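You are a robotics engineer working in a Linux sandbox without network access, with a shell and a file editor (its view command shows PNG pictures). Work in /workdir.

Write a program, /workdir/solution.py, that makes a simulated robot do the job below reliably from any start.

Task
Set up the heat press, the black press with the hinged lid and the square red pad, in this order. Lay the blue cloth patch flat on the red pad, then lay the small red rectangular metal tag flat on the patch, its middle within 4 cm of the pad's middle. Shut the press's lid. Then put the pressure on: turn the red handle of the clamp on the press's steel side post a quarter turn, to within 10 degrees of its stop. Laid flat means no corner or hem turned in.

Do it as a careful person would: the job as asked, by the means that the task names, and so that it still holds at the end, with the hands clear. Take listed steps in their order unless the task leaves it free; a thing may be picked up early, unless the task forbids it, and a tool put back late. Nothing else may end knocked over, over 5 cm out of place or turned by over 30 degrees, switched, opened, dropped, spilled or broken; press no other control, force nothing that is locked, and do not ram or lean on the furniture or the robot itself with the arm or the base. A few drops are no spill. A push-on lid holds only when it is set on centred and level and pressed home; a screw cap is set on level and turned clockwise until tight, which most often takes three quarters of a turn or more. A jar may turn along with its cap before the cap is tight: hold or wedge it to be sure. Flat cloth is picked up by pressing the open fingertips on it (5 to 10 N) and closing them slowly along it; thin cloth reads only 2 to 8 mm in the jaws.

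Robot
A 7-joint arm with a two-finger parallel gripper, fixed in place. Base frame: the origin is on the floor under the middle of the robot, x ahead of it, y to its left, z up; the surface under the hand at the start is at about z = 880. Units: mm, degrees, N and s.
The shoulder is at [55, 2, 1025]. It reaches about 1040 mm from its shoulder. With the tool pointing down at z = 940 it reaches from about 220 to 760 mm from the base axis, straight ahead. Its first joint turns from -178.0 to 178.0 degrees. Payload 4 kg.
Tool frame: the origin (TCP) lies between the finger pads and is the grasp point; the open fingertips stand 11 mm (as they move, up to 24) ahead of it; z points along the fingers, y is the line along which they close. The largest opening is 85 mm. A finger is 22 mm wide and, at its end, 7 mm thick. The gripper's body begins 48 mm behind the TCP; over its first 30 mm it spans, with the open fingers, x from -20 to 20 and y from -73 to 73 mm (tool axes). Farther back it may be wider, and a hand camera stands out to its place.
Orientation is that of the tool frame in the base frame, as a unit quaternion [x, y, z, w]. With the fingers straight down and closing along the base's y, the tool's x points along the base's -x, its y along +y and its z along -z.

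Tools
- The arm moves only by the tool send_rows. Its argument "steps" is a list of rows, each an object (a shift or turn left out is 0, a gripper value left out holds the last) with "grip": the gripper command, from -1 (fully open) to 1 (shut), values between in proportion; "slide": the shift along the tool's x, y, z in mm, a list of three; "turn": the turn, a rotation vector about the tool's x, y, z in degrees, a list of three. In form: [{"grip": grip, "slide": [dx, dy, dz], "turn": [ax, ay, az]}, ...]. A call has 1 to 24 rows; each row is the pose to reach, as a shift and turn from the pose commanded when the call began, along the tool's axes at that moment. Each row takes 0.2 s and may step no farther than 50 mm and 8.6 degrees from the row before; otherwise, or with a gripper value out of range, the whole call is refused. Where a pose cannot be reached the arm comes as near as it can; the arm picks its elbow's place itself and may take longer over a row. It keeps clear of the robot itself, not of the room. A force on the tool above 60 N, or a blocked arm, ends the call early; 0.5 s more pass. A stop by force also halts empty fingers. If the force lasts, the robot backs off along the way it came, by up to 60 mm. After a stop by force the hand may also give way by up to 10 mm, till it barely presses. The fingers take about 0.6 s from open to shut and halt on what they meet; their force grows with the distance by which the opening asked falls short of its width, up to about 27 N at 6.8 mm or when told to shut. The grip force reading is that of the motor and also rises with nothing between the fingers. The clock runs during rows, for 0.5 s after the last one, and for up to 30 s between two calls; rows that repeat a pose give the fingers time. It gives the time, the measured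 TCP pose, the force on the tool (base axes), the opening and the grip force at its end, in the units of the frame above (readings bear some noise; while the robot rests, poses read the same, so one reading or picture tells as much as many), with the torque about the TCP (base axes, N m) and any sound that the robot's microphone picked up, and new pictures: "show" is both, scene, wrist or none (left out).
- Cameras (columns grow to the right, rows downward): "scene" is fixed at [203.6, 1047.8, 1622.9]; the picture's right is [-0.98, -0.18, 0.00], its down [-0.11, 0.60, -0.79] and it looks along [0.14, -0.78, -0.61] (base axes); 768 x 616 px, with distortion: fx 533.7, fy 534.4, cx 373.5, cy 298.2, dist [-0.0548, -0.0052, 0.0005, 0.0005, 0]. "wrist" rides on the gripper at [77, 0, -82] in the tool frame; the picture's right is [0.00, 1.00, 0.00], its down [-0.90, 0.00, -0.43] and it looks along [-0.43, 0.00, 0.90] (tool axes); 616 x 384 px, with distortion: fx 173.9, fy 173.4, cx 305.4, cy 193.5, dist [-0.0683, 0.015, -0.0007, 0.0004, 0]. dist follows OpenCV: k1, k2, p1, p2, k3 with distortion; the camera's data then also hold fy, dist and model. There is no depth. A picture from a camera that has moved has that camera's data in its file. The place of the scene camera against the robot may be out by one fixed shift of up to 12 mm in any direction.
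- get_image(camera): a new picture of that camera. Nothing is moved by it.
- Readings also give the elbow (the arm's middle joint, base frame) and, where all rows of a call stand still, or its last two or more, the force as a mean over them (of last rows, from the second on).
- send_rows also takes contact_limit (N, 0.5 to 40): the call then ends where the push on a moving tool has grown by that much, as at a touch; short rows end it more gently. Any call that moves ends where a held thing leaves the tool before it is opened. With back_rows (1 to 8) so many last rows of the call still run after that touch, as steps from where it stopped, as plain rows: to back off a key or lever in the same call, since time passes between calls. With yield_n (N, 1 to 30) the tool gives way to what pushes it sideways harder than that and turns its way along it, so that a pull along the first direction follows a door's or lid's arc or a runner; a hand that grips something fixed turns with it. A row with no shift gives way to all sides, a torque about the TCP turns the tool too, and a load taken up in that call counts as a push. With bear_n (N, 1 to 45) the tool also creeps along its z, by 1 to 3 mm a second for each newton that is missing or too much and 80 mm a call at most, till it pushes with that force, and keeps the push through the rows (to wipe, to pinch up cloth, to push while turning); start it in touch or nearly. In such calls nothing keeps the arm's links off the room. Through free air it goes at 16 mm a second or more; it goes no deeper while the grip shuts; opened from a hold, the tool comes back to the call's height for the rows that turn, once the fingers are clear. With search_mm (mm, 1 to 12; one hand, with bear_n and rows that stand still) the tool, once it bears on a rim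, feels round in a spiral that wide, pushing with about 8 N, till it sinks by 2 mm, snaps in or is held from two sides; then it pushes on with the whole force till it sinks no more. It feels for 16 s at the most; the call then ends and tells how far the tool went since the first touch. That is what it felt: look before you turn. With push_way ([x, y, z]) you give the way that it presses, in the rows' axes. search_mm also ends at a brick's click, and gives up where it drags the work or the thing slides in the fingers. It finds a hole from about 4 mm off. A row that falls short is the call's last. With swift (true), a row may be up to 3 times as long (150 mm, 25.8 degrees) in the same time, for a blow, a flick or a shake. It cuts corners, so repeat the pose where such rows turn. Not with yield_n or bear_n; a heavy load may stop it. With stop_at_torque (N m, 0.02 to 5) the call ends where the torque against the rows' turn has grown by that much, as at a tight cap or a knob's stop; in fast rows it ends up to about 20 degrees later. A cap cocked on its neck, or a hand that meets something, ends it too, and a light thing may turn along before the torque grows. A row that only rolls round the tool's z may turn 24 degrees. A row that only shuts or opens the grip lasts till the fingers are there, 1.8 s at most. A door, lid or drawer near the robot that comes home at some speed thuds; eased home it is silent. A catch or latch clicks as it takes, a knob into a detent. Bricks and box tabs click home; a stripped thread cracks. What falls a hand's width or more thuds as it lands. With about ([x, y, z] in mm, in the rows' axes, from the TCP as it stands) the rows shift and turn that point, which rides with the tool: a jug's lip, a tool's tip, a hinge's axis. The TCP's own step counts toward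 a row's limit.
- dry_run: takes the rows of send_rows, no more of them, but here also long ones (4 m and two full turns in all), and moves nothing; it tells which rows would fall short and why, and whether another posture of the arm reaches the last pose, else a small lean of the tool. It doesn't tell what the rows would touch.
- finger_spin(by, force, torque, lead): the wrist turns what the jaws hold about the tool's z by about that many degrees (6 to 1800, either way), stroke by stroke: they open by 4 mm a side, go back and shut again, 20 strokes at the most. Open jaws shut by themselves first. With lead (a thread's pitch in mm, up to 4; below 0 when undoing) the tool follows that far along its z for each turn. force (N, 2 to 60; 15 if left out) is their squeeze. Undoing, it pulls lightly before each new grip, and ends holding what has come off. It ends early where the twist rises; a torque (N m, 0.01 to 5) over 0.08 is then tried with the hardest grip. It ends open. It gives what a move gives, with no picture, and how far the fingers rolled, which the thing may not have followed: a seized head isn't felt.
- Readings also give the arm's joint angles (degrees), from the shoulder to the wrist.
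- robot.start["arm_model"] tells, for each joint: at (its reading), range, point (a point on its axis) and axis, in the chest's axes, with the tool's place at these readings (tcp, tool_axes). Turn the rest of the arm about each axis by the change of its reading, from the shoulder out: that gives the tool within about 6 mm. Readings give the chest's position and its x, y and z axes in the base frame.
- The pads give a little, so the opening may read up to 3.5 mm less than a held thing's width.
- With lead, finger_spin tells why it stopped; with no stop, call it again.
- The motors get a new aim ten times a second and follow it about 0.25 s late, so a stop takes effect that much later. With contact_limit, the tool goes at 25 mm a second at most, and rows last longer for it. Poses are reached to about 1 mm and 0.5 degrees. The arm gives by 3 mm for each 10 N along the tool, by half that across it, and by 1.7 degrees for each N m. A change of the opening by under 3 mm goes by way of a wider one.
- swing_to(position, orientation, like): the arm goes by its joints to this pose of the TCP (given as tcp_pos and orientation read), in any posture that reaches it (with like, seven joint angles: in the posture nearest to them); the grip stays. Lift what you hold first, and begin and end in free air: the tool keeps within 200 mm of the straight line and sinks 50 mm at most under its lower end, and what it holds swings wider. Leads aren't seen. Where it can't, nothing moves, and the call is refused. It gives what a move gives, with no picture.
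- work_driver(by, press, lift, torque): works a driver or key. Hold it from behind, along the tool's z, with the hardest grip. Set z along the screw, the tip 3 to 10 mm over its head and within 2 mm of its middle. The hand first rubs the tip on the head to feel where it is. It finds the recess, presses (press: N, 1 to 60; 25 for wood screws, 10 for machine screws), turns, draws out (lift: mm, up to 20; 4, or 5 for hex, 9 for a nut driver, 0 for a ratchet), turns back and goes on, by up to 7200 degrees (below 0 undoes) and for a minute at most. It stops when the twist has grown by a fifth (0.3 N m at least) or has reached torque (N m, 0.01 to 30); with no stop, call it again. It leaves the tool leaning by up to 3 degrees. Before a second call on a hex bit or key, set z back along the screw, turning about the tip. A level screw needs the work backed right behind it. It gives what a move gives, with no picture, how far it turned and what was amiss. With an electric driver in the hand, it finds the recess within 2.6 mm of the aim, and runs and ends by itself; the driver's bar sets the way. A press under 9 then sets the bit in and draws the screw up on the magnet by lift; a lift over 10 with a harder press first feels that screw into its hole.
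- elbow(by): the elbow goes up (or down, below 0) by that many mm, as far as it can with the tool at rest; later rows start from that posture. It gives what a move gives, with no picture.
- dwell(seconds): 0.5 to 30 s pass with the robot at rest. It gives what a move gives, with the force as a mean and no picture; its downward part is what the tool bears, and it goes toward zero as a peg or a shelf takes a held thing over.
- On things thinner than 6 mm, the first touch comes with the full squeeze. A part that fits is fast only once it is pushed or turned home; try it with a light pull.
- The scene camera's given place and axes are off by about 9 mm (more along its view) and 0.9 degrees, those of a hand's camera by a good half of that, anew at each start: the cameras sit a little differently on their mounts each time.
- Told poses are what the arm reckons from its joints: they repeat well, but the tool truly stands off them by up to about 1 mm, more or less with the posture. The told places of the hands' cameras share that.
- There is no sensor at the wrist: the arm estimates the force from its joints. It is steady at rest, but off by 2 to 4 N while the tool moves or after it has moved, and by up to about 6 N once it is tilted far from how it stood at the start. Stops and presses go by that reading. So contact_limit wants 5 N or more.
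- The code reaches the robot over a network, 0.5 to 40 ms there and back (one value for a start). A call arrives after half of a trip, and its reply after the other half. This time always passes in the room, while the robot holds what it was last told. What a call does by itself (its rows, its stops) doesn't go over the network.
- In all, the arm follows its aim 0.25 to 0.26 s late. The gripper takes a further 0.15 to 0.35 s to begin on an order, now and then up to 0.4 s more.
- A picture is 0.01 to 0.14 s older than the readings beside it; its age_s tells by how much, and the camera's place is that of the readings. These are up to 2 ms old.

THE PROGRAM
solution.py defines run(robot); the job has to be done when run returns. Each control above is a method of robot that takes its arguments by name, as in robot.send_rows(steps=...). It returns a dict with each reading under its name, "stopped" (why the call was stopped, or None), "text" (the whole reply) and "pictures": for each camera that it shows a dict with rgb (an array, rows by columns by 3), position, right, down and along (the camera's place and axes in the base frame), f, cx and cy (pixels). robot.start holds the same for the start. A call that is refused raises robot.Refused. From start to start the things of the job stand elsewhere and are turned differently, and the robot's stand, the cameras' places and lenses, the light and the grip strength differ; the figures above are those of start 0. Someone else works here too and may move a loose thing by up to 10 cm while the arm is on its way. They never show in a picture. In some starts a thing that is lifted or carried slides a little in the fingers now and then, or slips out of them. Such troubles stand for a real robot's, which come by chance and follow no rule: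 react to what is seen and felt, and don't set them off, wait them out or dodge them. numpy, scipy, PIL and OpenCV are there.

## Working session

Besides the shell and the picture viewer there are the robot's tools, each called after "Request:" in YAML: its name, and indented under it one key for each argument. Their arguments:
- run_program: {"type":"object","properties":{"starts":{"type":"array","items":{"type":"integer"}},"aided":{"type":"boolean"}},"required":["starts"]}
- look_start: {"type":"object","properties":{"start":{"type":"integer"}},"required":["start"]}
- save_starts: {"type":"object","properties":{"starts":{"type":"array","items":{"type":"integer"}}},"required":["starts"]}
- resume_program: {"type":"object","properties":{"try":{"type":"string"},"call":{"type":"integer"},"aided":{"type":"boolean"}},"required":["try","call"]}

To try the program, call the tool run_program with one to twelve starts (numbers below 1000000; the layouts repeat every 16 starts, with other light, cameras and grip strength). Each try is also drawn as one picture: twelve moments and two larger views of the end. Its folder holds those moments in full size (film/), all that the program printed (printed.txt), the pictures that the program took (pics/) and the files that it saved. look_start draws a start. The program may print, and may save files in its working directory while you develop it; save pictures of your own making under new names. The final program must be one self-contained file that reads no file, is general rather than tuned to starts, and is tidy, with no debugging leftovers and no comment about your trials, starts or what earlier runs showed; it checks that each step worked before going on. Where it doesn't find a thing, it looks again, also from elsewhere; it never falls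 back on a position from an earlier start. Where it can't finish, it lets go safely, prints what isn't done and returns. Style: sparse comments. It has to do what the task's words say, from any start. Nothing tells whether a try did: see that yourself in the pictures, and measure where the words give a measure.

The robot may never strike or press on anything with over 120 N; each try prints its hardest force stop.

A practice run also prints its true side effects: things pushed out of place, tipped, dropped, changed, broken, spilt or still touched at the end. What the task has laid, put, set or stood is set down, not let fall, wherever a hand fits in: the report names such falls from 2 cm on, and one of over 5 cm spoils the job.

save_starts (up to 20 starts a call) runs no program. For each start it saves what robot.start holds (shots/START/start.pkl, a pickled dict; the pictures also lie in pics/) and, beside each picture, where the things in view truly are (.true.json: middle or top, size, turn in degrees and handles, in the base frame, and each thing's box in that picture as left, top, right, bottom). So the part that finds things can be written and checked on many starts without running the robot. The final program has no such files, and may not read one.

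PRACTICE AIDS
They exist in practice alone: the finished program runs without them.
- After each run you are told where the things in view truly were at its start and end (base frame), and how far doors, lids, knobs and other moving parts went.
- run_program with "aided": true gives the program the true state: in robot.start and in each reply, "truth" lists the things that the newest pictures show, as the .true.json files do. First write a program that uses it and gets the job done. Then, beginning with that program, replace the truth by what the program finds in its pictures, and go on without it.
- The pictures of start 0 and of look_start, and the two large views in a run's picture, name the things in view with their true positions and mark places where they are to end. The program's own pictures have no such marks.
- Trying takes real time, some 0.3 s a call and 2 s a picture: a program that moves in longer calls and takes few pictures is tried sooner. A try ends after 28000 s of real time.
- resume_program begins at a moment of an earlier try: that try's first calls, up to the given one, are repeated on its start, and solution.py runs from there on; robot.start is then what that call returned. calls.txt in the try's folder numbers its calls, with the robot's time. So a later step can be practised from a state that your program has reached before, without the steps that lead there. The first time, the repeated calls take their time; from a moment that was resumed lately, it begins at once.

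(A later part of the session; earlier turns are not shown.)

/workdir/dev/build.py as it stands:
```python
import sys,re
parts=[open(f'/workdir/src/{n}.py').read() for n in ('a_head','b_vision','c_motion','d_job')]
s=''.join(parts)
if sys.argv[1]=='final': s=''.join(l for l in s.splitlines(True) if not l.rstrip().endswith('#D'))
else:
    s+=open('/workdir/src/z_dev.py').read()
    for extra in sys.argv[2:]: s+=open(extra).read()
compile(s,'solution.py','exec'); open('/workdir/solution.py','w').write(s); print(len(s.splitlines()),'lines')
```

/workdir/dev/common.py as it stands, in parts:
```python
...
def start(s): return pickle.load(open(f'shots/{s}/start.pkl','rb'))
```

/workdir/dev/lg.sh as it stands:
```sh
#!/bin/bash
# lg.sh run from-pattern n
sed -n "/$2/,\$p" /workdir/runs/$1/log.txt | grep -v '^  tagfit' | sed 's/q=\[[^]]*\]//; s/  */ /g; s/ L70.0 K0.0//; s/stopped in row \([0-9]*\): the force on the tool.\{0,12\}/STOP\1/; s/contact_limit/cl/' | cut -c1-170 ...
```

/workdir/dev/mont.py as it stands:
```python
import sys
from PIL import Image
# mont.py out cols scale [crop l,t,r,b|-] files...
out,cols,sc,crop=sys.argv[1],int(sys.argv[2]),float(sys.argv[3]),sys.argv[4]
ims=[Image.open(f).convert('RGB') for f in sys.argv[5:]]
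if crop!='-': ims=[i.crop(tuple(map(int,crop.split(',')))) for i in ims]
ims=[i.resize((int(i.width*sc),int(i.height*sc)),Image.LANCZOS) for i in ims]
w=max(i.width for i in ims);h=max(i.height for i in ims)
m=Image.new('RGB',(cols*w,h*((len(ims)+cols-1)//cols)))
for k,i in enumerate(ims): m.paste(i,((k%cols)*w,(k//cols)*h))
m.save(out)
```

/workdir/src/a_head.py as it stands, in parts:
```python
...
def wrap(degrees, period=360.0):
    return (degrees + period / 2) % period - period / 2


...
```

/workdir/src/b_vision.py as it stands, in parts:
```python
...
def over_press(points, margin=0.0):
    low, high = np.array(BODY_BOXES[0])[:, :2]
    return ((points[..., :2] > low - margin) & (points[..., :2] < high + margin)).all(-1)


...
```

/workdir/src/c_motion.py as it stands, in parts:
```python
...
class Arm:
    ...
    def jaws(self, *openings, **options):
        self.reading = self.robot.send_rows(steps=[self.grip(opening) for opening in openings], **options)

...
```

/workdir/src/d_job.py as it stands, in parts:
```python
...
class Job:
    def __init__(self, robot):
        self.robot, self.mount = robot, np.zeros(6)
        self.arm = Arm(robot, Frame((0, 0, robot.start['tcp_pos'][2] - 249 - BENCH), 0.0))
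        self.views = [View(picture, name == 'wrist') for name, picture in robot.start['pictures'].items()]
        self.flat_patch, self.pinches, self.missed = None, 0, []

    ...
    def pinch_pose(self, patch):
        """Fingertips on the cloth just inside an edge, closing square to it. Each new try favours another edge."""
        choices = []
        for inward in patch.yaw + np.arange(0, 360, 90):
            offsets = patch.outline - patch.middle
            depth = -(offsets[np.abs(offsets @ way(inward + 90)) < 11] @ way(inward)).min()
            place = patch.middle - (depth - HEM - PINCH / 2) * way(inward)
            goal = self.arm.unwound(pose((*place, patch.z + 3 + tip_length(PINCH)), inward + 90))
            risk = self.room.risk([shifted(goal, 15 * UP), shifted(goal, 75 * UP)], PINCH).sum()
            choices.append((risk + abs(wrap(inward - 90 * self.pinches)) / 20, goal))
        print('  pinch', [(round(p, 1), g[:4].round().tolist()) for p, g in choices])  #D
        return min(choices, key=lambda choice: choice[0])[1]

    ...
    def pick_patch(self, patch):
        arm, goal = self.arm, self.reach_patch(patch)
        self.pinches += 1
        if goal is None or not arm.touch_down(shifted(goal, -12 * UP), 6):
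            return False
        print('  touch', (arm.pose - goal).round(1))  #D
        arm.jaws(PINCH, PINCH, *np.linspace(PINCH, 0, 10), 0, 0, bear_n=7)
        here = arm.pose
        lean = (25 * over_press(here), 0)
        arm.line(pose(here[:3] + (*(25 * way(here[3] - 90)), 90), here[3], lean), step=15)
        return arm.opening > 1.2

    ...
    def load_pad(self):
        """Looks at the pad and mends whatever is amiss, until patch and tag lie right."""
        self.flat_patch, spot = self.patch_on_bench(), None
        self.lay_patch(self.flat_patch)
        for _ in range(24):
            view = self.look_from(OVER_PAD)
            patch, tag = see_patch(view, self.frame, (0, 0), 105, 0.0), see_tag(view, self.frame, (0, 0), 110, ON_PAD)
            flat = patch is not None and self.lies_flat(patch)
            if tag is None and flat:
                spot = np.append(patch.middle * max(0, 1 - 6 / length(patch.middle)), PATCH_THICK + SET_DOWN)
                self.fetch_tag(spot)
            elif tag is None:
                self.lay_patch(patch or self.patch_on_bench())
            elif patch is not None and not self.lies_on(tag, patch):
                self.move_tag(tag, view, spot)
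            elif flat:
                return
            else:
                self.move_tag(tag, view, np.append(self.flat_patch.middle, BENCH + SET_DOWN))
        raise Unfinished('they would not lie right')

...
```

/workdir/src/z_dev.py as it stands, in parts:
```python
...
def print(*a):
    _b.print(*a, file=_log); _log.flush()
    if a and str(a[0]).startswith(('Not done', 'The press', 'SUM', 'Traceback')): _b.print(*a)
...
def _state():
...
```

```bash
cd /workdir; grep -E "^  patch|^  pinch|bear_n" runs/018_start29/log.txt | sed 's/q=\[[^]]*\]//; s/np.float64//g; s/ ref .*//; s/ T\[.*//; s/ L70.*//; s/  */ /g' | cut -c1-170 | awk '/pinch/{p=$0;next} {if(/bear/)print p; print}' | head -70
```

```text
 patch [-16.9 -2.6] 5842.375 [111. 122.4]
 pinch [((10.7), [-21.0, -3.0, 26.0, 97.0]), ((278.2), [-12.0, -37.0, 26.0, 187.0]), ((30.9), [-11.0, -2.0, 26.0, -83.0]), ((117.9), [-21.0, 30.0, 26.0, 7.0])]
[11] send_14 {'bear_n': 7} t=88 p=[ 525 -274 983] F=[0 1 7] o=8.6 C[-19,-2,8]0.4
 patch [-15.5 -0.2] 5688.75 [109.8 121.3]
 pinch [((18.4), [-19.0, -0.0, 26.0, 92.0]), ((236.0), [-14.0, -35.0, 26.0, 182.0]), ((19.7), [-11.0, -0.0, 26.0, -88.0]), ((131.9), [-17.0, 34.0, 26.0, 2.0])]
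[26] send_14 {'bear_n': 7} t=111 p=[ 528 -273 983] F=[1 0 6] o=8.2 C[-16,0,8]0.39
 patch [-16.2 1.4] 5544.5 [110.5 119.7]
 pinch [((14.3), [-19.0, 1.0, 26.0, 91.0]), ((226.1), [-16.0, -33.0, 26.0, 181.0]), ((19.9), [-13.0, 1.0, 26.0, -89.0]), ((127.7), [-17.0, 35.0, 26.0, 1.0])]
[41] send_14 {'bear_n': 7} t=134 p=[ 529 -271 982] F=[1 1 7] o=7.0 C[-16,1,8]0.39
 patch [-17.6 -0.7] 5597.5 [115.2 117.4]
 pinch [((208.5), [-18.0, -36.0, 26.0, 179.0]), ((23.8), [-13.0, -1.0, 26.0, -91.0]), ((130.9), [-17.0, 34.0, 26.0, -1.0]), ((9.5), [-20.0, -1.0, 26.0, 89.0])]
[56] send_14 {'bear_n': 7} t=158 p=[ 527 -272 982] F=[0 1 8] o=8.2 C[-19,1,8]0.41
 patch [-17.8 2.4] 5625.25 [114.5 117.4]
 pinch [((203.7), [-18.0, -33.0, 26.0, 180.0]), ((19.4), [-13.0, 2.0, 26.0, -90.0]), ((133.8), [-18.0, 37.0, 26.0, -0.0]), ((13.8), [-21.0, 2.0, 26.0, 90.0])]
[71] send_14 {'bear_n': 7} t=181 p=[ 529 -269 982] F=[1 3 7] o=7.4 C[-19,4,9]0.39
 patch [-15.6 0.4] 5649.75 [114.9 115.8]
 pinch [((17.2), [-19.0, 0.0, 26.0, 95.0]), ((265.2), [-12.0, -35.0, 26.0, 185.0]), ((26.5), [-10.0, 1.0, 26.0, -85.0]), ((123.4), [-19.0, 35.0, 26.0, 5.0])]
[85] send_14 {'bear_n': 7} t=204 p=[ 528 -272 981] F=[0 3 7] o=6.2 C[-16,2,8]0.43
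 patch [-14.3 -0.8] 5633.625 [113.6 114.8]
 pinch [((211.0), [-15.0, -36.0, 26.0, 179.0]), ((24.0), [-9.0, -1.0, 26.0, -91.0]), ((139.9), [-13.0, 34.0, 26.0, -1.0]), ((16.5), [-17.0, -1.0, 26.0, 89.0])]
[100] send_14 {'bear_n': 7} t=227 p=[ 529 -274 980] F=[0 2 8] o=8.2 C[-13,0,9]0.42
 patch [-13.7 -1.6] 5744.5 [115.6 115.9]
 pinch [((208.9), [-15.0, -37.0, 26.0, 179.0]), ((30.7), [-8.0, -2.0, 26.0, -91.0]), ((146.3), [-13.0, 34.0, 26.0, -1.0]), ((12.5), [-17.0, -1.0, 26.0, 89.0])]
[115] send_14 {'bear_n': 7} t=250 p=[ 529 -275 982] F=[-1 0 7] o=7.4 C[-16,0,8]0.42
 patch [-15.1 -2.6] 5781.75 [114.7 115.2]
 pinch [((205.6), [-16.0, -38.0, 26.0, 179.0]), ((24.2), [-9.0, -3.0, 26.0, -91.0]), ((145.1), [-14.0, 32.0, 26.0, -1.0]), ((15.4), [-19.0, -3.0, 26.0, 89.0])]
[130] send_14 {'bear_n': 7} t=278 p=[ 527 -275 982] F=[2 1 8] o=7.0 C[-16,-1,9]0.4
 patch [-13.6 -1.1] 5819.5 [111.9 114.5]
 pinch [((18.8), [-18.0, -1.0, 26.0, 93.0]), ((252.0), [-11.0, -36.0, 26.0, 183.0]), ((31.4), [-6.0, -1.0, 26.0, -87.0]), ((135.5), [-16.0, 34.0, 26.0, 3.0])]
[145] send_14 {'bear_n': 7} t=300 p=[ 527 -275 982] F=[2 1 7] o=8.2 C[-15,0,9]0.41
 patch [-12.4 0.1] 5993.625 [113.9 116.3]
 pinch [((213.3), [-13.0, -35.0, 26.0, 179.0]), ((37.6), [-4.0, -0.0, 26.0, -91.0]), ((147.1), [-12.0, 35.0, 26.0, -1.0]), ((16.4), [-17.0, 0.0, 26.0, 89.0])]
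[160] send_14 {'bear_n': 7} t=322 p=[ 530 -274 982] F=[-1 3 7] o=8.2 C[-14,2,9]0.46
 patch [-10.6 -1.9] 6216.375 [116.3 116.5]
 pinch [((226.5), [-11.0, -36.0, 26.0, 180.0]), ((52.8), [-1.0, -2.0, 26.0, -90.0]), ((155.4), [-11.0, 34.0, 26.0, 0.0]), ((12.2), [-17.0, -2.0, 26.0, 90.0])]
[175] send_14 {'bear_n': 7} t=344 p=[ 528 -276 982] F=[0 1 8] o=7.0 C[-14,2,8]0.46
 patch [-8.2 -1.3] 6455.25 [116.8 117.4]
 pinch [((226.1), [-8.0, -36.0, 26.0, 180.0]), ((61.8), [5.0, -1.0, 26.0, -90.0]), ((167.5), [-8.0, 33.0, 26.0, -0.0]), ((17.5), [-16.0, -1.0, 26.0, 90.0])]
[190] send_14 {'bear_n': 7} t=369 p=[ 530 -275 981] F=[-2 2 7] o=5.5 C[-13,3,8]0.47
 patch [-5.8 -0.2] 6539.0 [116.3 119.1]
 pinch [((22.6), [-13.0, -1.0, 26.0, 92.0]), ((261.3), [-4.0, -35.0, 26.0, 182.0]), ((66.7), [8.0, 0.0, 26.0, -88.0]), ((162.8), [-7.0, 33.0, 26.0, 2.0])]
[205] send_14 {'bear_n': 7} t=394 p=[ 531 -276 981] F=[-1 1 7] o=7.0 C[-9,3,8]0.45
 patch [-4.5 0.3] 6751.75 [116.4 120.7]
 pinch [((17.6), [-14.0, -0.0, 26.0, 93.0]), ((275.7), [-3.0, -36.0, 26.0, 183.0]), ((77.0), [10.0, 1.0, 26.0, -87.0]), ((158.2), [-6.0, 34.0, 26.0, 3.0])]
[220] send_14 {'bear_n': 7} t=422 p=[ 530 -276 981] F=[0 2 7] o=7.4 C[-9,2,8]0.48
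 patch [-4.7 -0. ] 6747.75 [116. 120.5]
 pinch [((14.0), [-14.0, -0.0, 26.0, 90.0]), ((245.0), [-4.0, -35.0, 26.0, 180.0]), ((80.9), [10.0, 0.0, 26.0, -90.0]), ((162.2), [-5.0, 34.0, 26.0, 0.0])]
[235] send_14 {'bear_n': 7} t=450 p=[ 531 -276 981] F=[0 1 7] o=8.2 C[-10,3,8]0.49
 patch [-6.3 0.1] 6750.0 [115.5 121. ]
 pinch [((14.6), [-17.0, -1.0, 26.0, 95.0]), ((280.1), [-3.0, -34.0, 26.0, 185.0]), ((74.9), [8.0, 1.0, 26.0, -85.0]), ((163.6), [-9.0, 33.0, 26.0, 5.0])]
[250] send_14 {'bear_n': 7} t=474 p=[ 529 -275 981] F=[-1 1 7] o=6.6 C[-12,3,8]0.48
 patch [-7.5 4.6] 6778.0 [116.7 120.9]
 pinch [((17.1), [-18.0, 3.0, 26.0, 100.0]), ((318.7), [-2.0, -23.0, 26.0, 190.0]), ((75.8), [8.0, 7.0, 26.0, -80.0]), ((140.2), [-13.0, 38.0, 26.0, 10.0])]
[264] send_14 {'bear_n': 7} t=496 p=[ 531 -272 982] F=[-1 1 7] o=6.6 C[-13,7,8]0.49
 patch [-4.8 3.7] 6874.25 [116.7 122.9]
 pinch [((15.3), [-15.0, 1.0, 26.0, 102.0]), ((337.0), [0.0, -21.0, 26.0, -168.0]), ((96.1), [11.0, 7.0, 26.0, -78.0]), ((138.8), [-12.0, 36.0, 26.0, 12.0])]
[278] send_14 {'bear_n': 7} t=519 p=[ 531 -275 981] F=[0 1 5] o=6.6 C[-11,7,9]0.51
 patch [-1.8 -0.3] 7086.375 [118.3 122.8]
 pinch [((12.4), [-14.0, -1.0, 26.0, 94.0]), ((284.9), [0.0, -26.0, 26.0, 184.0]), ((102.4), [16.0, 1.0, 26.0, -86.0]), ((162.0), [-4.0, 33.0, 26.0, 4.0])]
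[293] send_14 {'bear_n': 7} t=544 p=[ 530 -278 981] F=[1 0 7] o=5.1 C[-6,2,8]0.6
 patch [-13.3 2. ] 10316.875 [134.9 145.8]
```

```bash
cd /workdir && python3 - <<'E'
def sub(f,a,b):
    s=open(f).read(); assert s.count(a)==1,(f,a,s.count(a)); open(f,'w').write(s.replace(a,b))
J='src/d_job.py'
sub(J," Each new try favours another edge.","")
sub(J,"abs(wrap(inward - 90 * self.pinches)) / 20","abs(wrap(inward)) / 15")
sub(J,"        self.pinches += 1\n","")
sub(J,"self.flat_patch, self.pinches, self.missed = None, 0, []","self.flat_patch, self.missed = None, []")
sub(J,"for _ in range(24):","for _ in range(30):")
sub(J,"        print('  pinch', [(round(p, 1), g[:4].round().tolist()) for p, g in choices])  #D\n","")
open('dev/h_retry.py','w').write('''
# ---- forced interruptions
_send = Arm.send
_left = {'tag': 2, 'lid': 1, 'clamp': 1}
def _cutting(s, poses, opening=None, contact_limit=None):
    import sys
    caller = sys._getframe(1).f_code.co_name
    rng = np.random.default_rng(int(np.asarray(s.robot.start['pictures']['scene']['rgb']).sum()) + sum(_left.values()))
    kind = {'shut_lid': 'lid', 'turn_clamp': 'clamp'}.get(caller)
    if kind and _left[kind]:
        _left[kind] -= 1
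        _send(s, poses[:int(rng.integers(5, len(poses) - 1))]); print('SUM cut', kind, _state()); return False
    if len(s.load) == 1 and _left['tag'] and len(poses) > 6 and not contact_limit and over_press(poses[-1]):
        _left['tag'] -= 1
        size = np.abs(poses[:, :2]).max(1); want = rng.uniform(55, 105)
        cut = max(int(np.argmax(size < want)), 1)
        stop = poses[cut - 1] + (poses[cut] - poses[cut - 1]) * np.clip((size[cut - 1] - want) / (size[cut - 1] - size[cut]), 0, 1)
        _send(s, np.array([*poses[:cut], stop]), opening)
        s.jaws(s.opening + 12); s.jaws(s.opening - 24); s.jaws(s.opening - 4)
        print('SUM fell', stop.round(), _state())
        return False
    return _send(s, poses, opening, contact_limit)
Arm.send = _cutting
''')
E
python3 dev/build.py dev dev/h_retry.py; grep -h "^  lid" runs/01[345]*/log.txt | awk '{printf "%.1f ",$2}'
```

```text
1017 lines
2.1 1.6 2.3 1.6 2.2 2.0 2.1 1.8 1.9 2.0 1.6 1.7 1.8 2.0 2.2 3.5 3.4 3.4 1.9 
```

Request:
run_program:
  starts: [17,22,25,30,31]
  aided: true

```text
start 17: the program ran to its end; ended at 204 s after 113 calls; force stops 0; side effects: none; picture: runs/019_start17/film.png
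truly, at the start (base frame, mm): blue cloth patch middle [374.0, 397.0, 883.0], its own corners [[324.0, 451.0, 883.0], [324.0, 352.0, 886.0], [422.0, 344.0, 884.0], [422.0, 443.0, 885.0]], 100% lying open; heat press pad top [585.0, 230.0, 952.0], turned -90.0 degrees; red aluminium tag middle [463.0, 610.0, 881.0], turned -118.0 degrees; heat press lid middle [680.0, 230.0, 1102.0], turned to 70.0 degrees (shut 0.0, open 70.0); heat press clamp lever middle [526.0, 69.0, 1014.0], turned to 0.0 degrees (shut 0.0, open 90.0); heat press clamp sleeve middle [530.0, 114.0, 1024.0], slid to -0.0 (shut 0.0, open 10.0); red failed print middle [390.0, -125.0, 893.0], turned -88.0 degrees; swarf brush middle [500.0, 30.0, 897.0], turned -90.0 degrees; yellow failed print middle [390.0, -175.0, 893.0], turned -87.0 degrees; scrap granulator lid middle [624.0, -160.0, 1106.0], turned to -0.0 degrees (shut 0.0, open 100.0); heat press power switch middle [467.0, 145.0, 915.0], turned to -0.0 degrees (shut 0.0, open 24.0); failed prints tray middle [390.0, -200.0, 889.0], turned -90.0 degrees; green failed print middle [390.0, -225.0, 893.0], turned -91.0 degrees; heat press heat dial middle [462.0, 210.0, 917.0], turned to 0.0 degrees (shut 0.0, open 240.0); white failed print middle [390.0, -275.0, 893.0], turned -96.0 degrees; scrap granulator flake box middle [621.0, -160.0, 915.0], slid to 0.0 (shut 0.0, open 100.0)
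truly, at the end (base frame, mm): heat press pad top [585.0, 230.0, 952.0], turned -90.0 degrees; heat press lid middle [592.0, 230.0, 975.0], turned to 0.6 degrees (shut 0.0, open 70.0); heat press clamp lever middle [485.0, 118.0, 1019.0], turned to 89.9 degrees (shut 0.0, open 90.0); heat press clamp sleeve middle [530.0, 114.0, 1029.0], slid to 4.9 (shut 0.0, open 10.0); heat press power switch middle [467.0, 145.0, 915.0], turned to -0.0 degrees (shut 0.0, open 24.0); heat press heat dial middle [462.0, 210.0, 917.0], turned to 0.0 degrees (shut 0.0, open 240.0); swarf brush middle [500.0, 30.0, 897.0], turned -90.0 degrees; heat press middle [610.0, 228.0, 967.0], turned -90.0 degrees; white cloth patch middle [374.0, 267.0, 883.0], its own corners [[324.0, 321.0, 884.0], [324.0, 222.0, 883.0], [422.0, 214.0, 883.0], [423.0, 313.0, 883.0]], 100% lying open; scrap granulator lid middle [624.0, -160.0, 1106.0], turned to -0.0 degrees (shut 0.0, open 100.0); red failed print middle [390.0, -125.0, 893.0], turned -88.0 degrees; yellow failed print middle [390.0, -175.0, 893.0], turned -87.0 degrees; scrap granulator flake box middle [621.0, -160.0, 915.0], slid to 0.0 (shut 0.0, open 100.0); failed prints tray middle [390.0, -200.0, 889.0], turned -90.0 degrees; green failed print middle [390.0, -225.0, 893.0], turned -91.0 degrees; heat press plug middle [858.0, 180.0, 980.0], turned -90.0 degrees
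truly, parts that move: heat press lid turns from 0 (shut) to 70 (open) degrees: 70 at the start, 0.6 to 70 on the way, 0.6 at the end; heat press clamp lever turns from 0 (shut) to 90 (open) degrees: 0 at the start, 0 to 90 on the way, 89.9 at the end; heat press clamp sleeve slides from 0 (shut) to 10 (open) mm: -0 at the start, -0 to 5.3 on the way, 4.9 at the end; scrap granulator lid turns from 0 (shut) to 100 (open) degrees: -0 at the start, -0 to -0 on the way, -0 at the end; heat press power switch turns from 0 (shut) to 24 (open) degrees: -0 at the start, -0 to -0 on the way, -0 at the end; heat press heat dial turns from 0 (shut) to 240 (open) degrees: 0 at the start, 0 to 0 on the way, 0 at the end; scrap granulator flake box slides from 0 (shut) to 100 (open) mm: 0 at the start, 0 to 0 on the way, 0 at the end; badge press lever turns from 0 (shut) to 80 (open) degrees: -0 at the start, -0 to -0 on the way, -0 at the end
SUM frame err [ 1.9 -1.3  0.5] -0.27 mount [-1.2 -6.   1.  -0.1  0.5  0.3]
SUM tag err [3.2 0.5 0.5] -0.3
SUM fell [-76.  63.  55.  12.  31.   6.] C[-6,-1,3]1.0 T[-61,66,3]y-166t10 L70.0 K0.0
SUM tag err [ 3.1 -1.   0.5] 0.7
SUM tag err [ 2.6 -1.1  0.5] -1.3
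SUM tag err [ 1.5 -2.4  0.5] -0.3
SUM cut lid C[-10,5,3]1.0 T[1,1,6]y-135t0 L36.2 K0.0
SUM cut clamp C[-10,5,1]1.0 T[2,1,2]y-135t1 L0.7 K50.1
The press is set up.
SUM end C[-10,6,1]1.0 T[3,1,2]y-136t1 L0.6 K89.9 cpu 10

start 22: the program ran to its end; ended at 299 s after 159 calls; force stops 0; side effects: none; picture: runs/019_start22/film.png
truly, at the start (base frame, mm): blue cloth patch middle [324.0, 397.0, 883.0], its own corners [[274.0, 451.0, 883.0], [274.0, 352.0, 886.0], [372.0, 344.0, 884.0], [372.0, 443.0, 885.0]], 100% lying open; heat press pad top [535.0, 230.0, 952.0], turned -90.0 degrees; red aluminium tag middle [551.0, 490.0, 881.0], turned -87.0 degrees; heat press lid middle [630.0, 230.0, 1102.0], turned to 70.0 degrees (shut 0.0, open 70.0); heat press clamp lever middle [476.0, 69.0, 1014.0], turned to 0.0 degrees (shut 0.0, open 90.0); heat press clamp sleeve middle [480.0, 114.0, 1024.0], slid to -0.0 (shut 0.0, open 10.0); scrap granulator lid middle [574.0, -160.0, 1106.0], turned to -0.0 degrees (shut 0.0, open 100.0); swarf brush middle [450.0, 30.0, 897.0], turned -90.0 degrees; scrap granulator front roller middle [567.0, -160.0, 1033.0], turned to -0.0 degrees (shut 0.0, open 360.0); red failed print middle [340.0, -125.0, 893.0], turned -88.0 degrees; heat press power switch middle [417.0, 145.0, 915.0], turned to -0.0 degrees (shut 0.0, open 24.0); scrap granulator rear roller middle [592.0, -160.0, 1033.0], turned to -0.0 degrees (shut 0.0, open 360.0); yellow failed print middle [340.0, -175.0, 893.0], turned -87.0 degrees; failed prints tray middle [340.0, -200.0, 889.0], turned -90.0 degrees; green failed print middle [340.0, -225.0, 893.0], turned -91.0 degrees; heat press heat dial middle [412.0, 210.0, 917.0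], turned to 0.0 degrees (shut 0.0, open 240.0)
truly, at the end (base frame, mm): blue cloth patch middle [527.0, 227.0, 955.0], its own corners [[483.0, 286.0, 955.0], [473.0, 188.0, 958.0], [570.0, 169.0, 956.0], [580.0, 268.0, 957.0]], 100% lying open; heat press pad top [535.0, 230.0, 952.0], turned -90.0 degrees; red aluminium tag middle [573.0, 404.0, 881.0], turned -88.0 degrees; heat press lid middle [629.0, 230.0, 1102.0], turned to 69.4 degrees (shut 0.0, open 70.0); heat press clamp lever middle [476.0, 69.0, 1014.0], turned to 0.0 degrees (shut 0.0, open 90.0); badge press lever middle [536.0, 560.0, 1146.0], turned to -0.0 degrees (shut 0.0, open 80.0); badge press ram middle [540.0, 600.0, 1036.0], slid to -0.0 (shut 0.0, open 43.0); heat press middle [560.0, 227.0, 967.0], turned -90.0 degrees; heat press heat dial middle [412.0, 210.0, 917.0], turned to 0.0 degrees (shut 0.0, open 240.0); white cloth patch middle [324.0, 267.0, 883.0], its own corners [[274.0, 321.0, 884.0], [274.0, 222.0, 883.0], [372.0, 214.0, 883.0], [373.0, 313.0, 883.0]], 100% lying open; teal button badge middle [350.0, 580.0, 883.0], turned -90.0 degrees; heat press clamp sleeve middle [480.0, 114.0, 1024.0], slid to -0.0 (shut 0.0, open 10.0); heat press power switch middle [417.0, 145.0, 915.0], turned to -0.0 degrees (shut 0.0, open 24.0); yellow button badge middle [350.0, 640.0, 883.0], turned -90.0 degrees; heat press cord middle [762.0, 199.0, 900.0]; red button badge middle [350.0, 700.0, 883.0], turned -90.0 degrees
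truly, parts that move: heat press lid turns from 0 (shut) to 70 (open) degrees: 70 at the start, 69.4 to 70 on the way, 69.4 at the end; heat press clamp lever turns from 0 (shut) to 90 (open) degrees: 0 at the start, 0 to 0 on the way, 0 at the end; heat press clamp sleeve slides from 0 (shut) to 10 (open) mm: -0 at the start, -0 to -0 on the way, -0 at the end; scrap granulator lid turns from 0 (shut) to 100 (open) degrees: -0 at the start, -0 to -0 on the way, -0 at the end; scrap granulator front roller turns from 0 (shut) to 360 (open) degrees: -0 at the start, -0 to -0 on the way, -0 at the end; heat press power switch turns from 0 (shut) to 24 (open) degrees: -0 at the start, -0 to -0 on the way, -0 at the end; scrap granulator rear roller turns from 0 (shut) to 360 (open) degrees: -0 at the start, -0 to -0 on the way, -0 at the end; heat press heat dial turns from 0 (shut) to 240 (open) degrees: 0 at the start, 0 to 0 on the way, 0 at the end
SUM frame err [-0.1  2.1  0.9] 0.14 mount [ 2.6 -6.   1.1 -0.2  0.1  0.3]
SUM tag err [-0.1 -0.3  0.9] 0.1
SUM tag err [-1.8  3.   0.9] 0.1
SUM tag err [-3.   1.9  0.9] 1.1
SUM tag err [-0.3  2.   0.9] 0.1
SUM tag err [-1.9  3.2  0.9] 1.1
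SUM tag err [0.  1.8 0.9] 0.1
SUM tag err [-2.6  3.   0.9] 1.1
SUM tag err [0.1 1.4 0.9] 0.1
SUM tag err [-2.8  2.5  0.9] 0.1
SUM tag err [0.2 2.  0.9] 0.1
SUM tag err [-1.8  2.5  0.9] 1.1
SUM tag err [-0.1  2.3  0.9] 0.1
Not done: lay the patch and the tag; shut the lid; turn the clamp (the red tag could not be picked up).
SUM end C[-8,-3,3]1.0 T[38,174,-71]y-88t0 L69.4 K0.0 cpu 21

start 25: the program ran to its end; ended at 268 s after 155 calls; force stops 0; side effects: none; picture: runs/019_start25/film.png
truly, at the start (base frame, mm): blue cloth patch middle [274.0, 397.0, 883.0], its own corners [[224.0, 451.0, 883.0], [224.0, 352.0, 886.0], [322.0, 344.0, 884.0], [322.0, 443.0, 885.0]], 100% lying open; heat press pad top [485.0, 230.0, 952.0], turned -90.0 degrees; red aluminium tag middle [387.0, 482.0, 881.0], turned -81.0 degrees; heat press lid middle [580.0, 230.0, 1102.0], turned to 70.0 degrees (shut 0.0, open 70.0); heat press clamp lever middle [426.0, 69.0, 1014.0], turned to 0.0 degrees (shut 0.0, open 90.0); heat press clamp sleeve middle [430.0, 114.0, 1024.0], slid to -0.0 (shut 0.0, open 10.0); scrap granulator lid middle [524.0, -160.0, 1106.0], turned to -0.0 degrees (shut 0.0, open 100.0); swarf brush middle [400.0, 30.0, 897.0], turned -90.0 degrees; heat press power switch middle [367.0, 145.0, 915.0], turned to -0.0 degrees (shut 0.0, open 24.0); red failed print middle [290.0, -125.0, 893.0], turned -88.0 degrees; heat press heat dial middle [362.0, 210.0, 917.0], turned to 0.0 degrees (shut 0.0, open 240.0); scrap granulator flake box middle [521.0, -160.0, 915.0], slid to 0.0 (shut 0.0, open 100.0); yellow failed print middle [290.0, -175.0, 893.0], turned -87.0 degrees; failed prints tray middle [290.0, -200.0, 889.0],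 turned -90.0 degrees; green failed print middle [290.0, -225.0, 893.0], turned -91.0 degrees; heat press middle [510.0, 227.0, 967.0], turned -90.0 degrees
truly, at the end (base frame, mm): heat press pad top [485.0, 230.0, 952.0], turned -90.0 degrees; heat press lid middle [492.0, 229.0, 975.0], turned to 0.7 degrees (shut 0.0, open 70.0); heat press clamp lever middle [385.0, 118.0, 1019.0], turned to 89.9 degrees (shut 0.0, open 90.0); heat press clamp sleeve middle [430.0, 114.0, 1029.0], slid to 5.0 (shut 0.0, open 10.0); heat press power switch middle [367.0, 145.0, 915.0], turned to 0.0 degrees (shut 0.0, open 24.0); heat press heat dial middle [362.0, 210.0, 917.0], turned to 0.0 degrees (shut 0.0, open 240.0); swarf brush middle [400.0, 30.0, 897.0], turned -90.0 degrees; heat press middle [510.0, 227.0, 967.0], turned -90.0 degrees; white cloth patch middle [274.0, 267.0, 883.0], its own corners [[224.0, 321.0, 884.0], [224.0, 222.0, 883.0], [322.0, 214.0, 883.0], [323.0, 313.0, 883.0]], 100% lying open; scrap granulator lid middle [524.0, -160.0, 1106.0], turned to -0.0 degrees (shut 0.0, open 100.0); red failed print middle [290.0, -125.0, 893.0], turned -88.0 degrees; yellow failed print middle [290.0, -175.0, 893.0], turned -87.0 degrees; scrap granulator flake box middle [521.0, -160.0, 915.0], slid to 0.0 (shut 0.0, open 100.0); failed prints tray middle [290.0, -200.0, 889.0], turned -90.0 degrees; green failed print middle [290.0, -225.0, 893.0], turned -91.0 degrees; heat press plug middle [758.0, 180.0, 980.0], turned -90.0 degrees
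truly, parts that move: heat press lid turns from 0 (shut) to 70 (open) degrees: 70 at the start, 0.6 to 70 on the way, 0.7 at the end; heat press clamp lever turns from 0 (shut) to 90 (open) degrees: 0 at the start, 0 to 90 on the way, 89.9 at the end; heat press clamp sleeve slides from 0 (shut) to 10 (open) mm: -0 at the start, -0 to 5.5 on the way, 5 at the end; scrap granulator lid turns from 0 (shut) to 100 (open) degrees: -0 at the start, -0 to -0 on the way, -0 at the end; heat press power switch turns from 0 (shut) to 24 (open) degrees: -0 at the start, -0 to -0 on the way, 0 at the end; heat press heat dial turns from 0 (shut) to 240 (open) degrees: 0 at the start, 0 to 0 on the way, 0 at the end; scrap granulator flake box slides from 0 (shut) to 100 (open) mm: 0 at the start, 0 to 0 on the way, 0 at the end; badge press lever turns from 0 (shut) to 80 (open) degrees: -0 at the start, -0 to -0 on the way, -0 at the end
SUM frame err [ 0.6  0.1 -1.1] 0.23 mount [ 2.5  5.2  0.2 -0.   0.2 -0.1]
SUM tag err [ 0.3 -0.2 -1.1] 0.2
SUM fell [-20.  75.  49. 180.  19.  -0.] C[-4,1,3]1.0 T[-53,180,-71]y-86t0 L70.0 K0.0
SUM tag err [ 0.8 -2.1 -1.1] 0.2
SUM tag err [ 0.6 -0.2 -1.1] 0.2
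SUM tag err [ 1.3  0.4 -1.1] 0.2
SUM fell [-72.  70.  53. 135.  10. -10.] C[-4,1,3]1.0 T[-73,82,1]y-51t0 L69.9 K0.0
SUM tag err [0.2 1.4 0.9] 0.2
SUM cut lid C[-4,1,3]1.0 T[3,-2,6]y-45t0 L40.1 K0.0
SUM cut clamp C[-4,1,1]1.0 T[4,-1,2]y-46t1 L0.9 K45.2
The press is set up.
SUM end C[-4,0,1]1.0 T[4,-1,2]y-46t1 L0.6 K89.9 cpu 16

start 30: the program ran to its end; ended at 363 s after 221 calls; force stops 0; side effects: none; picture: runs/019_start30/film.png
truly, at the start (base frame, mm): blue cloth patch middle [324.0, 447.0, 883.0], its own corners [[274.0, 501.0, 883.0], [274.0, 402.0, 886.0], [372.0, 394.0, 884.0], [372.0, 493.0, 885.0]], 100% lying open; heat press pad top [535.0, 280.0, 952.0], turned -90.0 degrees; red aluminium tag middle [522.0, 470.0, 881.0], turned -106.0 degrees; heat press lid middle [630.0, 280.0, 1102.0], turned to 70.0 degrees (shut 0.0, open 70.0); heat press clamp lever middle [476.0, 119.0, 1014.0], turned to 0.0 degrees (shut 0.0, open 90.0); heat press clamp sleeve middle [480.0, 164.0, 1024.0], slid to -0.0 (shut 0.0, open 10.0); scrap granulator lid middle [574.0, -110.0, 1106.0], turned to -0.0 degrees (shut 0.0, open 100.0); red failed print middle [340.0, -75.0, 893.0], turned -88.0 degrees; swarf brush middle [450.0, 80.0, 897.0], turned -90.0 degrees; yellow failed print middle [340.0, -125.0, 893.0], turned -87.0 degrees; failed prints tray middle [340.0, -150.0, 889.0], turned -90.0 degrees; heat press power switch middle [417.0, 195.0, 915.0], turned to -0.0 degrees (shut 0.0, open 24.0); green failed print middle [340.0, -175.0, 893.0], turned -91.0 degrees; scrap granulator flake box middle [571.0, -110.0, 915.0], slid to 0.0 (shut 0.0, open 100.0); white failed print middle [340.0, -225.0, 893.0], turned -96.0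 degrees; heat press heat dial middle [412.0, 260.0, 917.0], turned to 0.0 degrees (shut 0.0, open 240.0)
truly, at the end (base frame, mm): blue cloth patch middle [544.0, 300.0, 955.0], its own corners [[504.0, 362.0, 955.0], [487.0, 264.0, 958.0], [582.0, 238.0, 955.0], [600.0, 336.0, 957.0]], 100% lying open; heat press pad top [535.0, 280.0, 952.0], turned -90.0 degrees; red aluminium tag middle [533.0, 437.0, 881.0], turned -127.0 degrees; heat press lid middle [629.0, 280.0, 1102.0], turned to 69.5 degrees (shut 0.0, open 70.0); heat press clamp lever middle [476.0, 119.0, 1014.0], turned to 0.0 degrees (shut 0.0, open 90.0); heat press clamp sleeve middle [480.0, 164.0, 1024.0], slid to -0.0 (shut 0.0, open 10.0); heat press middle [560.0, 277.0, 967.0], turned -90.0 degrees; heat press heat dial middle [412.0, 260.0, 917.0], turned to 0.0 degrees (shut 0.0, open 240.0); badge press lever middle [536.0, 610.0, 1146.0], turned to -0.0 degrees (shut 0.0, open 80.0); heat press power switch middle [417.0, 195.0, 915.0], turned to -0.0 degrees (shut 0.0, open 24.0); white cloth patch middle [324.0, 317.0, 883.0], its own corners [[274.0, 371.0, 884.0], [274.0, 272.0, 883.0], [372.0, 264.0, 883.0], [373.0, 363.0, 883.0]], 100% lying open; badge press ram middle [540.0, 650.0, 1036.0], slid to -0.0 (shut 0.0, open 43.0); swarf brush middle [450.0, 80.0, 897.0], turned -90.0 degrees; teal button badge middle [350.0, 630.0, 883.0], turned -90.0 degrees; thirteen millimetre spanner middle [803.0, 300.0, 1319.0], turned -90.0 degrees; twelve millimetre spanner middle [803.0, 400.0, 1325.0], turned -90.0 degrees
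truly, parts that move: heat press lid turns from 0 (shut) to 70 (open) degrees: 70 at the start, 69.5 to 70 on the way, 69.5 at the end; heat press clamp lever turns from 0 (shut) to 90 (open) degrees: 0 at the start, 0 to 0 on the way, 0 at the end; heat press clamp sleeve slides from 0 (shut) to 10 (open) mm: -0 at the start, -0 to -0 on the way, -0 at the end; scrap granulator lid turns from 0 (shut) to 100 (open) degrees: -0 at the start, -0 to -0 on the way, -0 at the end; heat press power switch turns from 0 (shut) to 24 (open) degrees: -0 at the start, -0 to -0 on the way, -0 at the end; scrap granulator flake box slides from 0 (shut) to 100 (open) mm: 0 at the start, 0 to 0 on the way, 0 at the end; heat press heat dial turns from 0 (shut) to 240 (open) degrees: 0 at the start, 0 to 0 on the way, 0 at the end; badge press lever turns from 0 (shut) to 80 (open) degrees: -0 at the start, -0 to -0 on the way, -0 at the end
SUM frame err [ 0.5  0.2 -3.1] 0.26 mount [ 3.4 -0.9 -6.2  0.  -0.   0.1]
SUM tag err [-0.2 -0.2 -3.1] 0.3
SUM fell [-16.  63.  50. 140.  11.  -9.] C[-6,0,3]1.0 T[-19,66,4]y-130t6 L70.0 K0.0
SUM tag err [ 2.2 -1.8 -4.1] 4.3
SUM tag err [ 1.9 -1.7 -4.1] 5.3
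SUM tag err [ 1.7 -0.6 -4.1] 5.3
SUM tag err [ 1.  -0.3 -4.1] 6.3
SUM tag err [ 1.1 -0.6 -4.1] 6.3
SUM tag err [-0.8  0.5 -1.1] 11.3
SUM tag err [-1.1  0.3 -1.1] 11.3
Not done: lay the patch and the tag; shut the lid; turn the clamp (the red tag could not be picked up).
SUM end C[9,20,3]1.0 T[-2,157,-71]y-127t0 L69.5 K0.0 cpu 34

start 31: the program ran to its end; ended at 803 s after 475 calls; force stops 0; side effects: none; picture: runs/019_start31/film.png
truly, at the start (base frame, mm): blue cloth patch middle [374.0, 397.0, 883.0], its own corners [[324.0, 451.0, 883.0], [324.0, 352.0, 886.0], [422.0, 344.0, 884.0], [422.0, 443.0, 885.0]], 100% lying open; heat press pad top [585.0, 230.0, 952.0], turned -90.0 degrees; red aluminium tag middle [458.0, 669.0, 881.0], turned -129.0 degrees; heat press lid middle [680.0, 230.0, 1102.0], turned to 70.0 degrees (shut 0.0, open 70.0); heat press clamp lever middle [526.0, 69.0, 1014.0], turned to 0.0 degrees (shut 0.0, open 90.0); heat press clamp sleeve middle [530.0, 114.0, 1024.0], slid to -0.0 (shut 0.0, open 10.0); red failed print middle [390.0, -125.0, 893.0], turned -88.0 degrees; swarf brush middle [500.0, 30.0, 897.0], turned -90.0 degrees; yellow failed print middle [390.0, -175.0, 893.0], turned -87.0 degrees; heat press power switch middle [467.0, 145.0, 915.0], turned to -0.0 degrees (shut 0.0, open 24.0); scrap granulator lid middle [624.0, -160.0, 1106.0], turned to -0.0 degrees (shut 0.0, open 100.0); failed prints tray middle [390.0, -200.0, 889.0], turned -90.0 degrees; green failed print middle [390.0, -225.0, 893.0], turned -91.0 degrees; heat press heat dial middle [462.0, 210.0, 917.0], turned to 0.0 degrees (shut 0.0, open 240.0); white failed print middle [390.0, -275.0, 893.0], turned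 -96.0 degrees; scrap granulator flake box middle [621.0, -160.0, 915.0], slid to 0.0 (shut 0.0, open 100.0)
truly, at the end (base frame, mm): blue cloth patch middle [578.0, 230.0, 959.0], its own corners [[571.0, 288.0, 956.0], [578.0, 192.0, 954.0], [609.0, 172.0, 955.0], [621.0, 270.0, 956.0]], 73% lying open; heat press pad top [585.0, 230.0, 952.0], turned -90.0 degrees; red aluminium tag middle [458.0, 669.0, 881.0], turned -129.0 degrees; heat press lid middle [680.0, 230.0, 1102.0], turned to 70.0 degrees (shut 0.0, open 70.0); heat press clamp lever middle [526.0, 69.0, 1014.0], turned to 0.0 degrees (shut 0.0, open 90.0); heat press clamp sleeve middle [530.0, 114.0, 1024.0], slid to -0.0 (shut 0.0, open 10.0); heat press middle [610.0, 227.0, 967.0], turned -90.0 degrees; heat press heat dial middle [462.0, 210.0, 917.0], turned to 0.0 degrees (shut 0.0, open 240.0); heat press power switch middle [467.0, 145.0, 915.0], turned to -0.0 degrees (shut 0.0, open 24.0); white cloth patch middle [374.0, 267.0, 883.0], its own corners [[324.0, 321.0, 884.0], [324.0, 222.0, 883.0], [422.0, 214.0, 883.0], [423.0, 313.0, 883.0]], 100% lying open; swarf brush middle [500.0, 30.0, 897.0], turned -90.0 degrees; heat press plug middle [858.0, 180.0, 980.0], turned -90.0 degrees; heat press cord middle [812.0, 199.0, 900.0]; badge press lever middle [586.0, 560.0, 1146.0], turned to -0.0 degrees (shut 0.0, open 80.0); twelve millimetre spanner middle [853.0, 350.0, 1325.0], turned -90.0 degrees; scrap granulator lid middle [624.0, -160.0, 1106.0], turned to -0.0 degrees (shut 0.0, open 100.0)
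truly, parts that move: heat press lid turns from 0 (shut) to 70 (open) degrees: 70 at the start, 70 to 70 on the way, 70 at the end; heat press clamp lever turns from 0 (shut) to 90 (open) degrees: 0 at the start, 0 to 0 on the way, 0 at the end; heat press clamp sleeve slides from 0 (shut) to 10 (open) mm: -0 at the start, -0 to -0 on the way, -0 at the end; heat press power switch turns from 0 (shut) to 24 (open) degrees: -0 at the start, -0 to -0 on the way, -0 at the end; scrap granulator lid turns from 0 (shut) to 100 (open) degrees: -0 at the start, -0 to -0 on the way, -0 at the end; heat press heat dial turns from 0 (shut) to 240 (open) degrees: 0 at the start, 0 to 0 on the way, 0 at the end; scrap granulator flake box slides from 0 (shut) to 100 (open) mm: 0 at the start, 0 to 0 on the way, 0 at the end; badge press lever turns from 0 (shut) to 80 (open) degrees: -0 at the start, -0 to -0 on the way, -0 at the end
SUM frame err [ 1.   0.  -1.6] 0.23 mount [ 4.7  5.3  5.1 -0.2  0.3 -0.2]
Not done: lay the patch and the tag; shut the lid; turn the clamp (they would not lie right).
SUM end C[-7,0,7]0.73 T[-127,439,-71]y-129t0 L70.0 K0.0 cpu 22
```

```bash
cd /workdir; dev/lg.sh 019_start31 'SUM frame' 50 | grep -v 'pic ' | cut -c1-130 | sed 's/ T\[.*//'; grep "^  patch" runs/019_start31/log.txt | awk '{print $(NF-6)}' | tr '\n' ' '; ls runs/019_start31/pics | grep png | tr '\n' ' ' | cut -c1-400
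```

```text
SUM frame err [ 1. 0. -1.6] 0.23 mount [ 4.7 5.3 5.1 -0.2 0.3 -0.2]
travel [-209. 104. 38. 90. 0. 0.] 6 gap,spare [62, 151]
[10] send_6 t=28 p=[376 333 987] F=[ 1 -1 1] o=85.1 
travel [-241. 169. 30. 87. 0. 0.] 3 gap,spare [69, 167]
[12] send_3 t=29 p=[345 398 980] F=[0 1 0] o=30.0 
[14] send_3 t=31 p=[345 399 914] F=[0 1 0] o=30.0 
 still 4120 4146 5040
[16] send_11 {'cl': 6} t=33 p=[345 399 907] F=[0 0 2] o=30.0 STOP7
 touch [ 0.3 0.6 2.5 0.2 -0.3 -0.2]
[17] send_14 {'bear_n': 7} t=37 p=[345 399 908] F=[1 2 6] o=3.9 C[-219,167,-67]0.86
[18] send_7 t=39 p=[370 397 994] F=[1 1 0] o=3.9 C[-217,166,-6]0.22
travel [-28. 0. 122. 90. 25. 0.] 13 gap,spare [43, 100]
[19] send_13 t=42 p=[ 559 230 1072] F=[1 0 0] o=3.6 C[-14,-1,74]0.34
[20] send_3 t=43 p=[ 597 230 1036] F=[ 1 -1 1] o=3.6 C[30,-3,41]0.4
[21] send_12 t=46 p=[565 230 994] F=[0 0 0] o=3.6 C[0,-4,10]0.81
[22] send_3 t=48 p=[566 230 994] F=[1 0 1] o=70.0 C[-2,-4,8]0.88
[23] send_3 t=49 p=[ 562 230 1039] F=[1 0 0] o=70.0 
travel [-50. -52. 80. 90. 15. 0.] 2 gap,spare [31, 145]
[24] send_2 t=50 p=[ 536 178 1030] F=[ 0 0 -1] o=70.0 
 patch [ 2.7 -5. ] 9202.875 [123.7 142.6] ref 10572.125774383429 [136.3 147.3]
travel [-13. -3. 102. 83. 0. 0.] 4 gap,spare [-4, 67]
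[26] send_3 t=52 p=[ 561 211 1053] F=[ 1 0 -1] o=30.0 
[27] send_1 {'cl': 14} t=53 p=[ 573 227 1052] F=[0 0 0] o=30.0 
[29] send_3 {'cl': 15} t=57 p=[573 226 986] F=[1 2 1] o=30.0 C[-2,-4,3]1.0
 still 3830 3859 4734
[31] send_11 {'cl': 6} t=59 p=[574 226 979] F=[-1 0 3] o=30.0 STOP7
 touch [ 0.5 -0.6 2.4 0. 0.1 -0.1]
[32] send_14 {'bear_n': 7} t=64 p=[574 227 980] F=[0 0 7] o=4.8 C[-5,-4,6]0.77
[33] send_7 t=66 p=[ 598 224 1065] F=[ 1 0 -1] o=4.5 C[24,-5,76]0.39
travel [-28. 0. 122. 90. 25. 0.] 2 gap,spare [38, 167]
[34] send_2 t=66 p=[ 558 230 1072] F=[1 0 0] o=4.5 C[-16,0,83]0.41
[35] send_3 t=68 p=[ 598 231 1035] F=[1 0 0] o=4.5 C[27,2,46]0.4
[36] send_12 t=71 p=[565 229 994] F=[2 1 0] o=4.5 C[-6,-1,12]0.6
[37] send_3 t=72 p=[565 230 994] F=[1 0 0] o=70.0 C[-7,-1,7]0.74
[38] send_3 t=74 p=[ 562 230 1039] F=[1 1 0] o=70.3 
travel [-50. -52. 80. 90. 15. 0.] 2 gap,spare [31, 145]
[39] send_2 t=75 p=[ 536 178 1030] F=[0 0 0] o=70.0 
 patch [-0.7 -2.9] 7544.125 [115. 135.5] ref 10572.125774383429 [136.3 147.3]
travel [-14. -2. 102. 87. 0. 0.] 3 gap,spare [0, 67]
[41] send_2 t=76 p=[ 561 211 1044] F=[ 0 -1 0] o=30.5 
[42] send_1 {'cl': 14} t=78 p=[ 572 228 1052] F=[0 0 1] o=30.5 
[44] send_3 {'cl': 15} t=81 p=[572 227 987] F=[0 1 1] o=30.5 C[-7,-1,6]0.75
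9202.875 7544.125 7428.375 7382.125 7390.25 7490.5 7501.125 7468.25 [115.7 7521.625 7498.875 7556.375 7580.75 7552.875 7606.25 7599.75 7502.75 7619.25 7578.0 7630.875 7642.5 7662.75 7572.5 7659.5 [116.5 7595.875 7632.0 7575.25 7644.375 7569.75 000_scene.png 000_wrist.png 003_wrist.png 007_wrist.png 009_wrist.png 012_wrist.png 014_wrist.png 016_wrist.png 019_wrist.png 032_wrist.png 036_wrist.png 038_wrist.png 051_wrist.png 055_wrist.png 057_wrist.png 070_wrist.png 078_wrist.png 080_wrist.png 089_wrist.png 092_wrist.png 094_wrist.png 103_wrist.png 110_wrist.png 112_wrist.png 124_wrist.png 127_wrist.png 129_wrist.png 141_wrist.png 144_wris
```

```bash
cd /workdir && python3 dev/mont.py pics/a.png 3 2 160,20,460,260 runs/019_start31/pics/{032,036,038,051,070,089}_wrist.png; for r in runs/01[3459]_start*; do grep -m1 -A3 "send_12.*o=[345]\." $r/log.txt | grep -o "o=[0-9.]*\|C\[[^]]*\][0-9.]*" | tr '\n' ' '; echo $r; done 2>/dev/null | cut -c1-110
```

```text
o=4.3 C[-2,-3,10]0.78 o=70.0 C[-8,-4,3]1.0 o=70.0 runs/013_start0
o=4.0 C[-1,-4,10]0.81 o=70.0 C[-6,-3,3]1.0 o=70.0 runs/013_start13
o=4.4 C[-2,-2,10]0.8 o=70.0 C[-8,-2,3]1.0 o=70.0 runs/013_start14
o=4.1 C[0,-4,8]0.85 o=70.3 C[-5,-3,3]1.0 o=70.3 runs/013_start15
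o=3.6 C[-2,-3,9]0.86 o=70.9 C[-6,-3,3]1.0 o=70.6 runs/013_start2
o=4.4 C[-2,-2,11]0.77 o=70.4 C[-9,-3,3]1.0 o=70.4 runs/013_start8
runs/014_start1
o=4.0 C[0,-2,10]0.79 o=70.0 C[-6,-3,3]1.0 o=70.0 runs/014_start10
o=4.0 C[-1,-5,10]0.81 o=70.0 C[-6,-5,3]1.0 o=70.0 runs/014_start11
o=4.8 C[-3,-1,10]0.83 o=70.0 C[-9,-1,3]1.0 o=70.0 runs/014_start12
runs/014_start3
o=4.0 C[0,-3,10]0.81 o=70.0 C[-7,-3,3]1.0 o=70.0 runs/014_start4
o=4.3 C[1,-2,11]0.8 o=70.3 C[-6,-3,3]1.0 o=70.3 runs/014_start7
runs/014_start9
runs/015_start16
o=3.7 C[-3,-3,10]0.79 o=69.9 C[-9,-3,3]1.0 o=69.9 runs/015_start19
runs/015_start21
runs/015_start24
runs/015_start27
o=5.1 C[-21,-1,16]0.36 o=69.8 C[-18,-2,8]0.56 o=69.8 runs/015_start29
o=4.4 C[0,-2,10]0.82 o=69.9 C[-6,-1,3]1.0 o=69.9 runs/019_start17
o=3.6 C[-2,-4,10]0.82 o=69.9 C[-8,-3,3]1.0 o=69.9 runs/019_start22
o=4.7 C[1,1,8]0.86 o=70.5 C[-4,1,3]1.0 o=70.5 runs/019_start25
o=4.4 C[1,0,10]0.78 o=70.4 C[-6,0,3]1.0 o=70.4 runs/019_start30
o=3.6 C[0,-4,10]0.81 o=70.0 C[-2,-4,8]0.88 o=70.0 runs/019_start31
```

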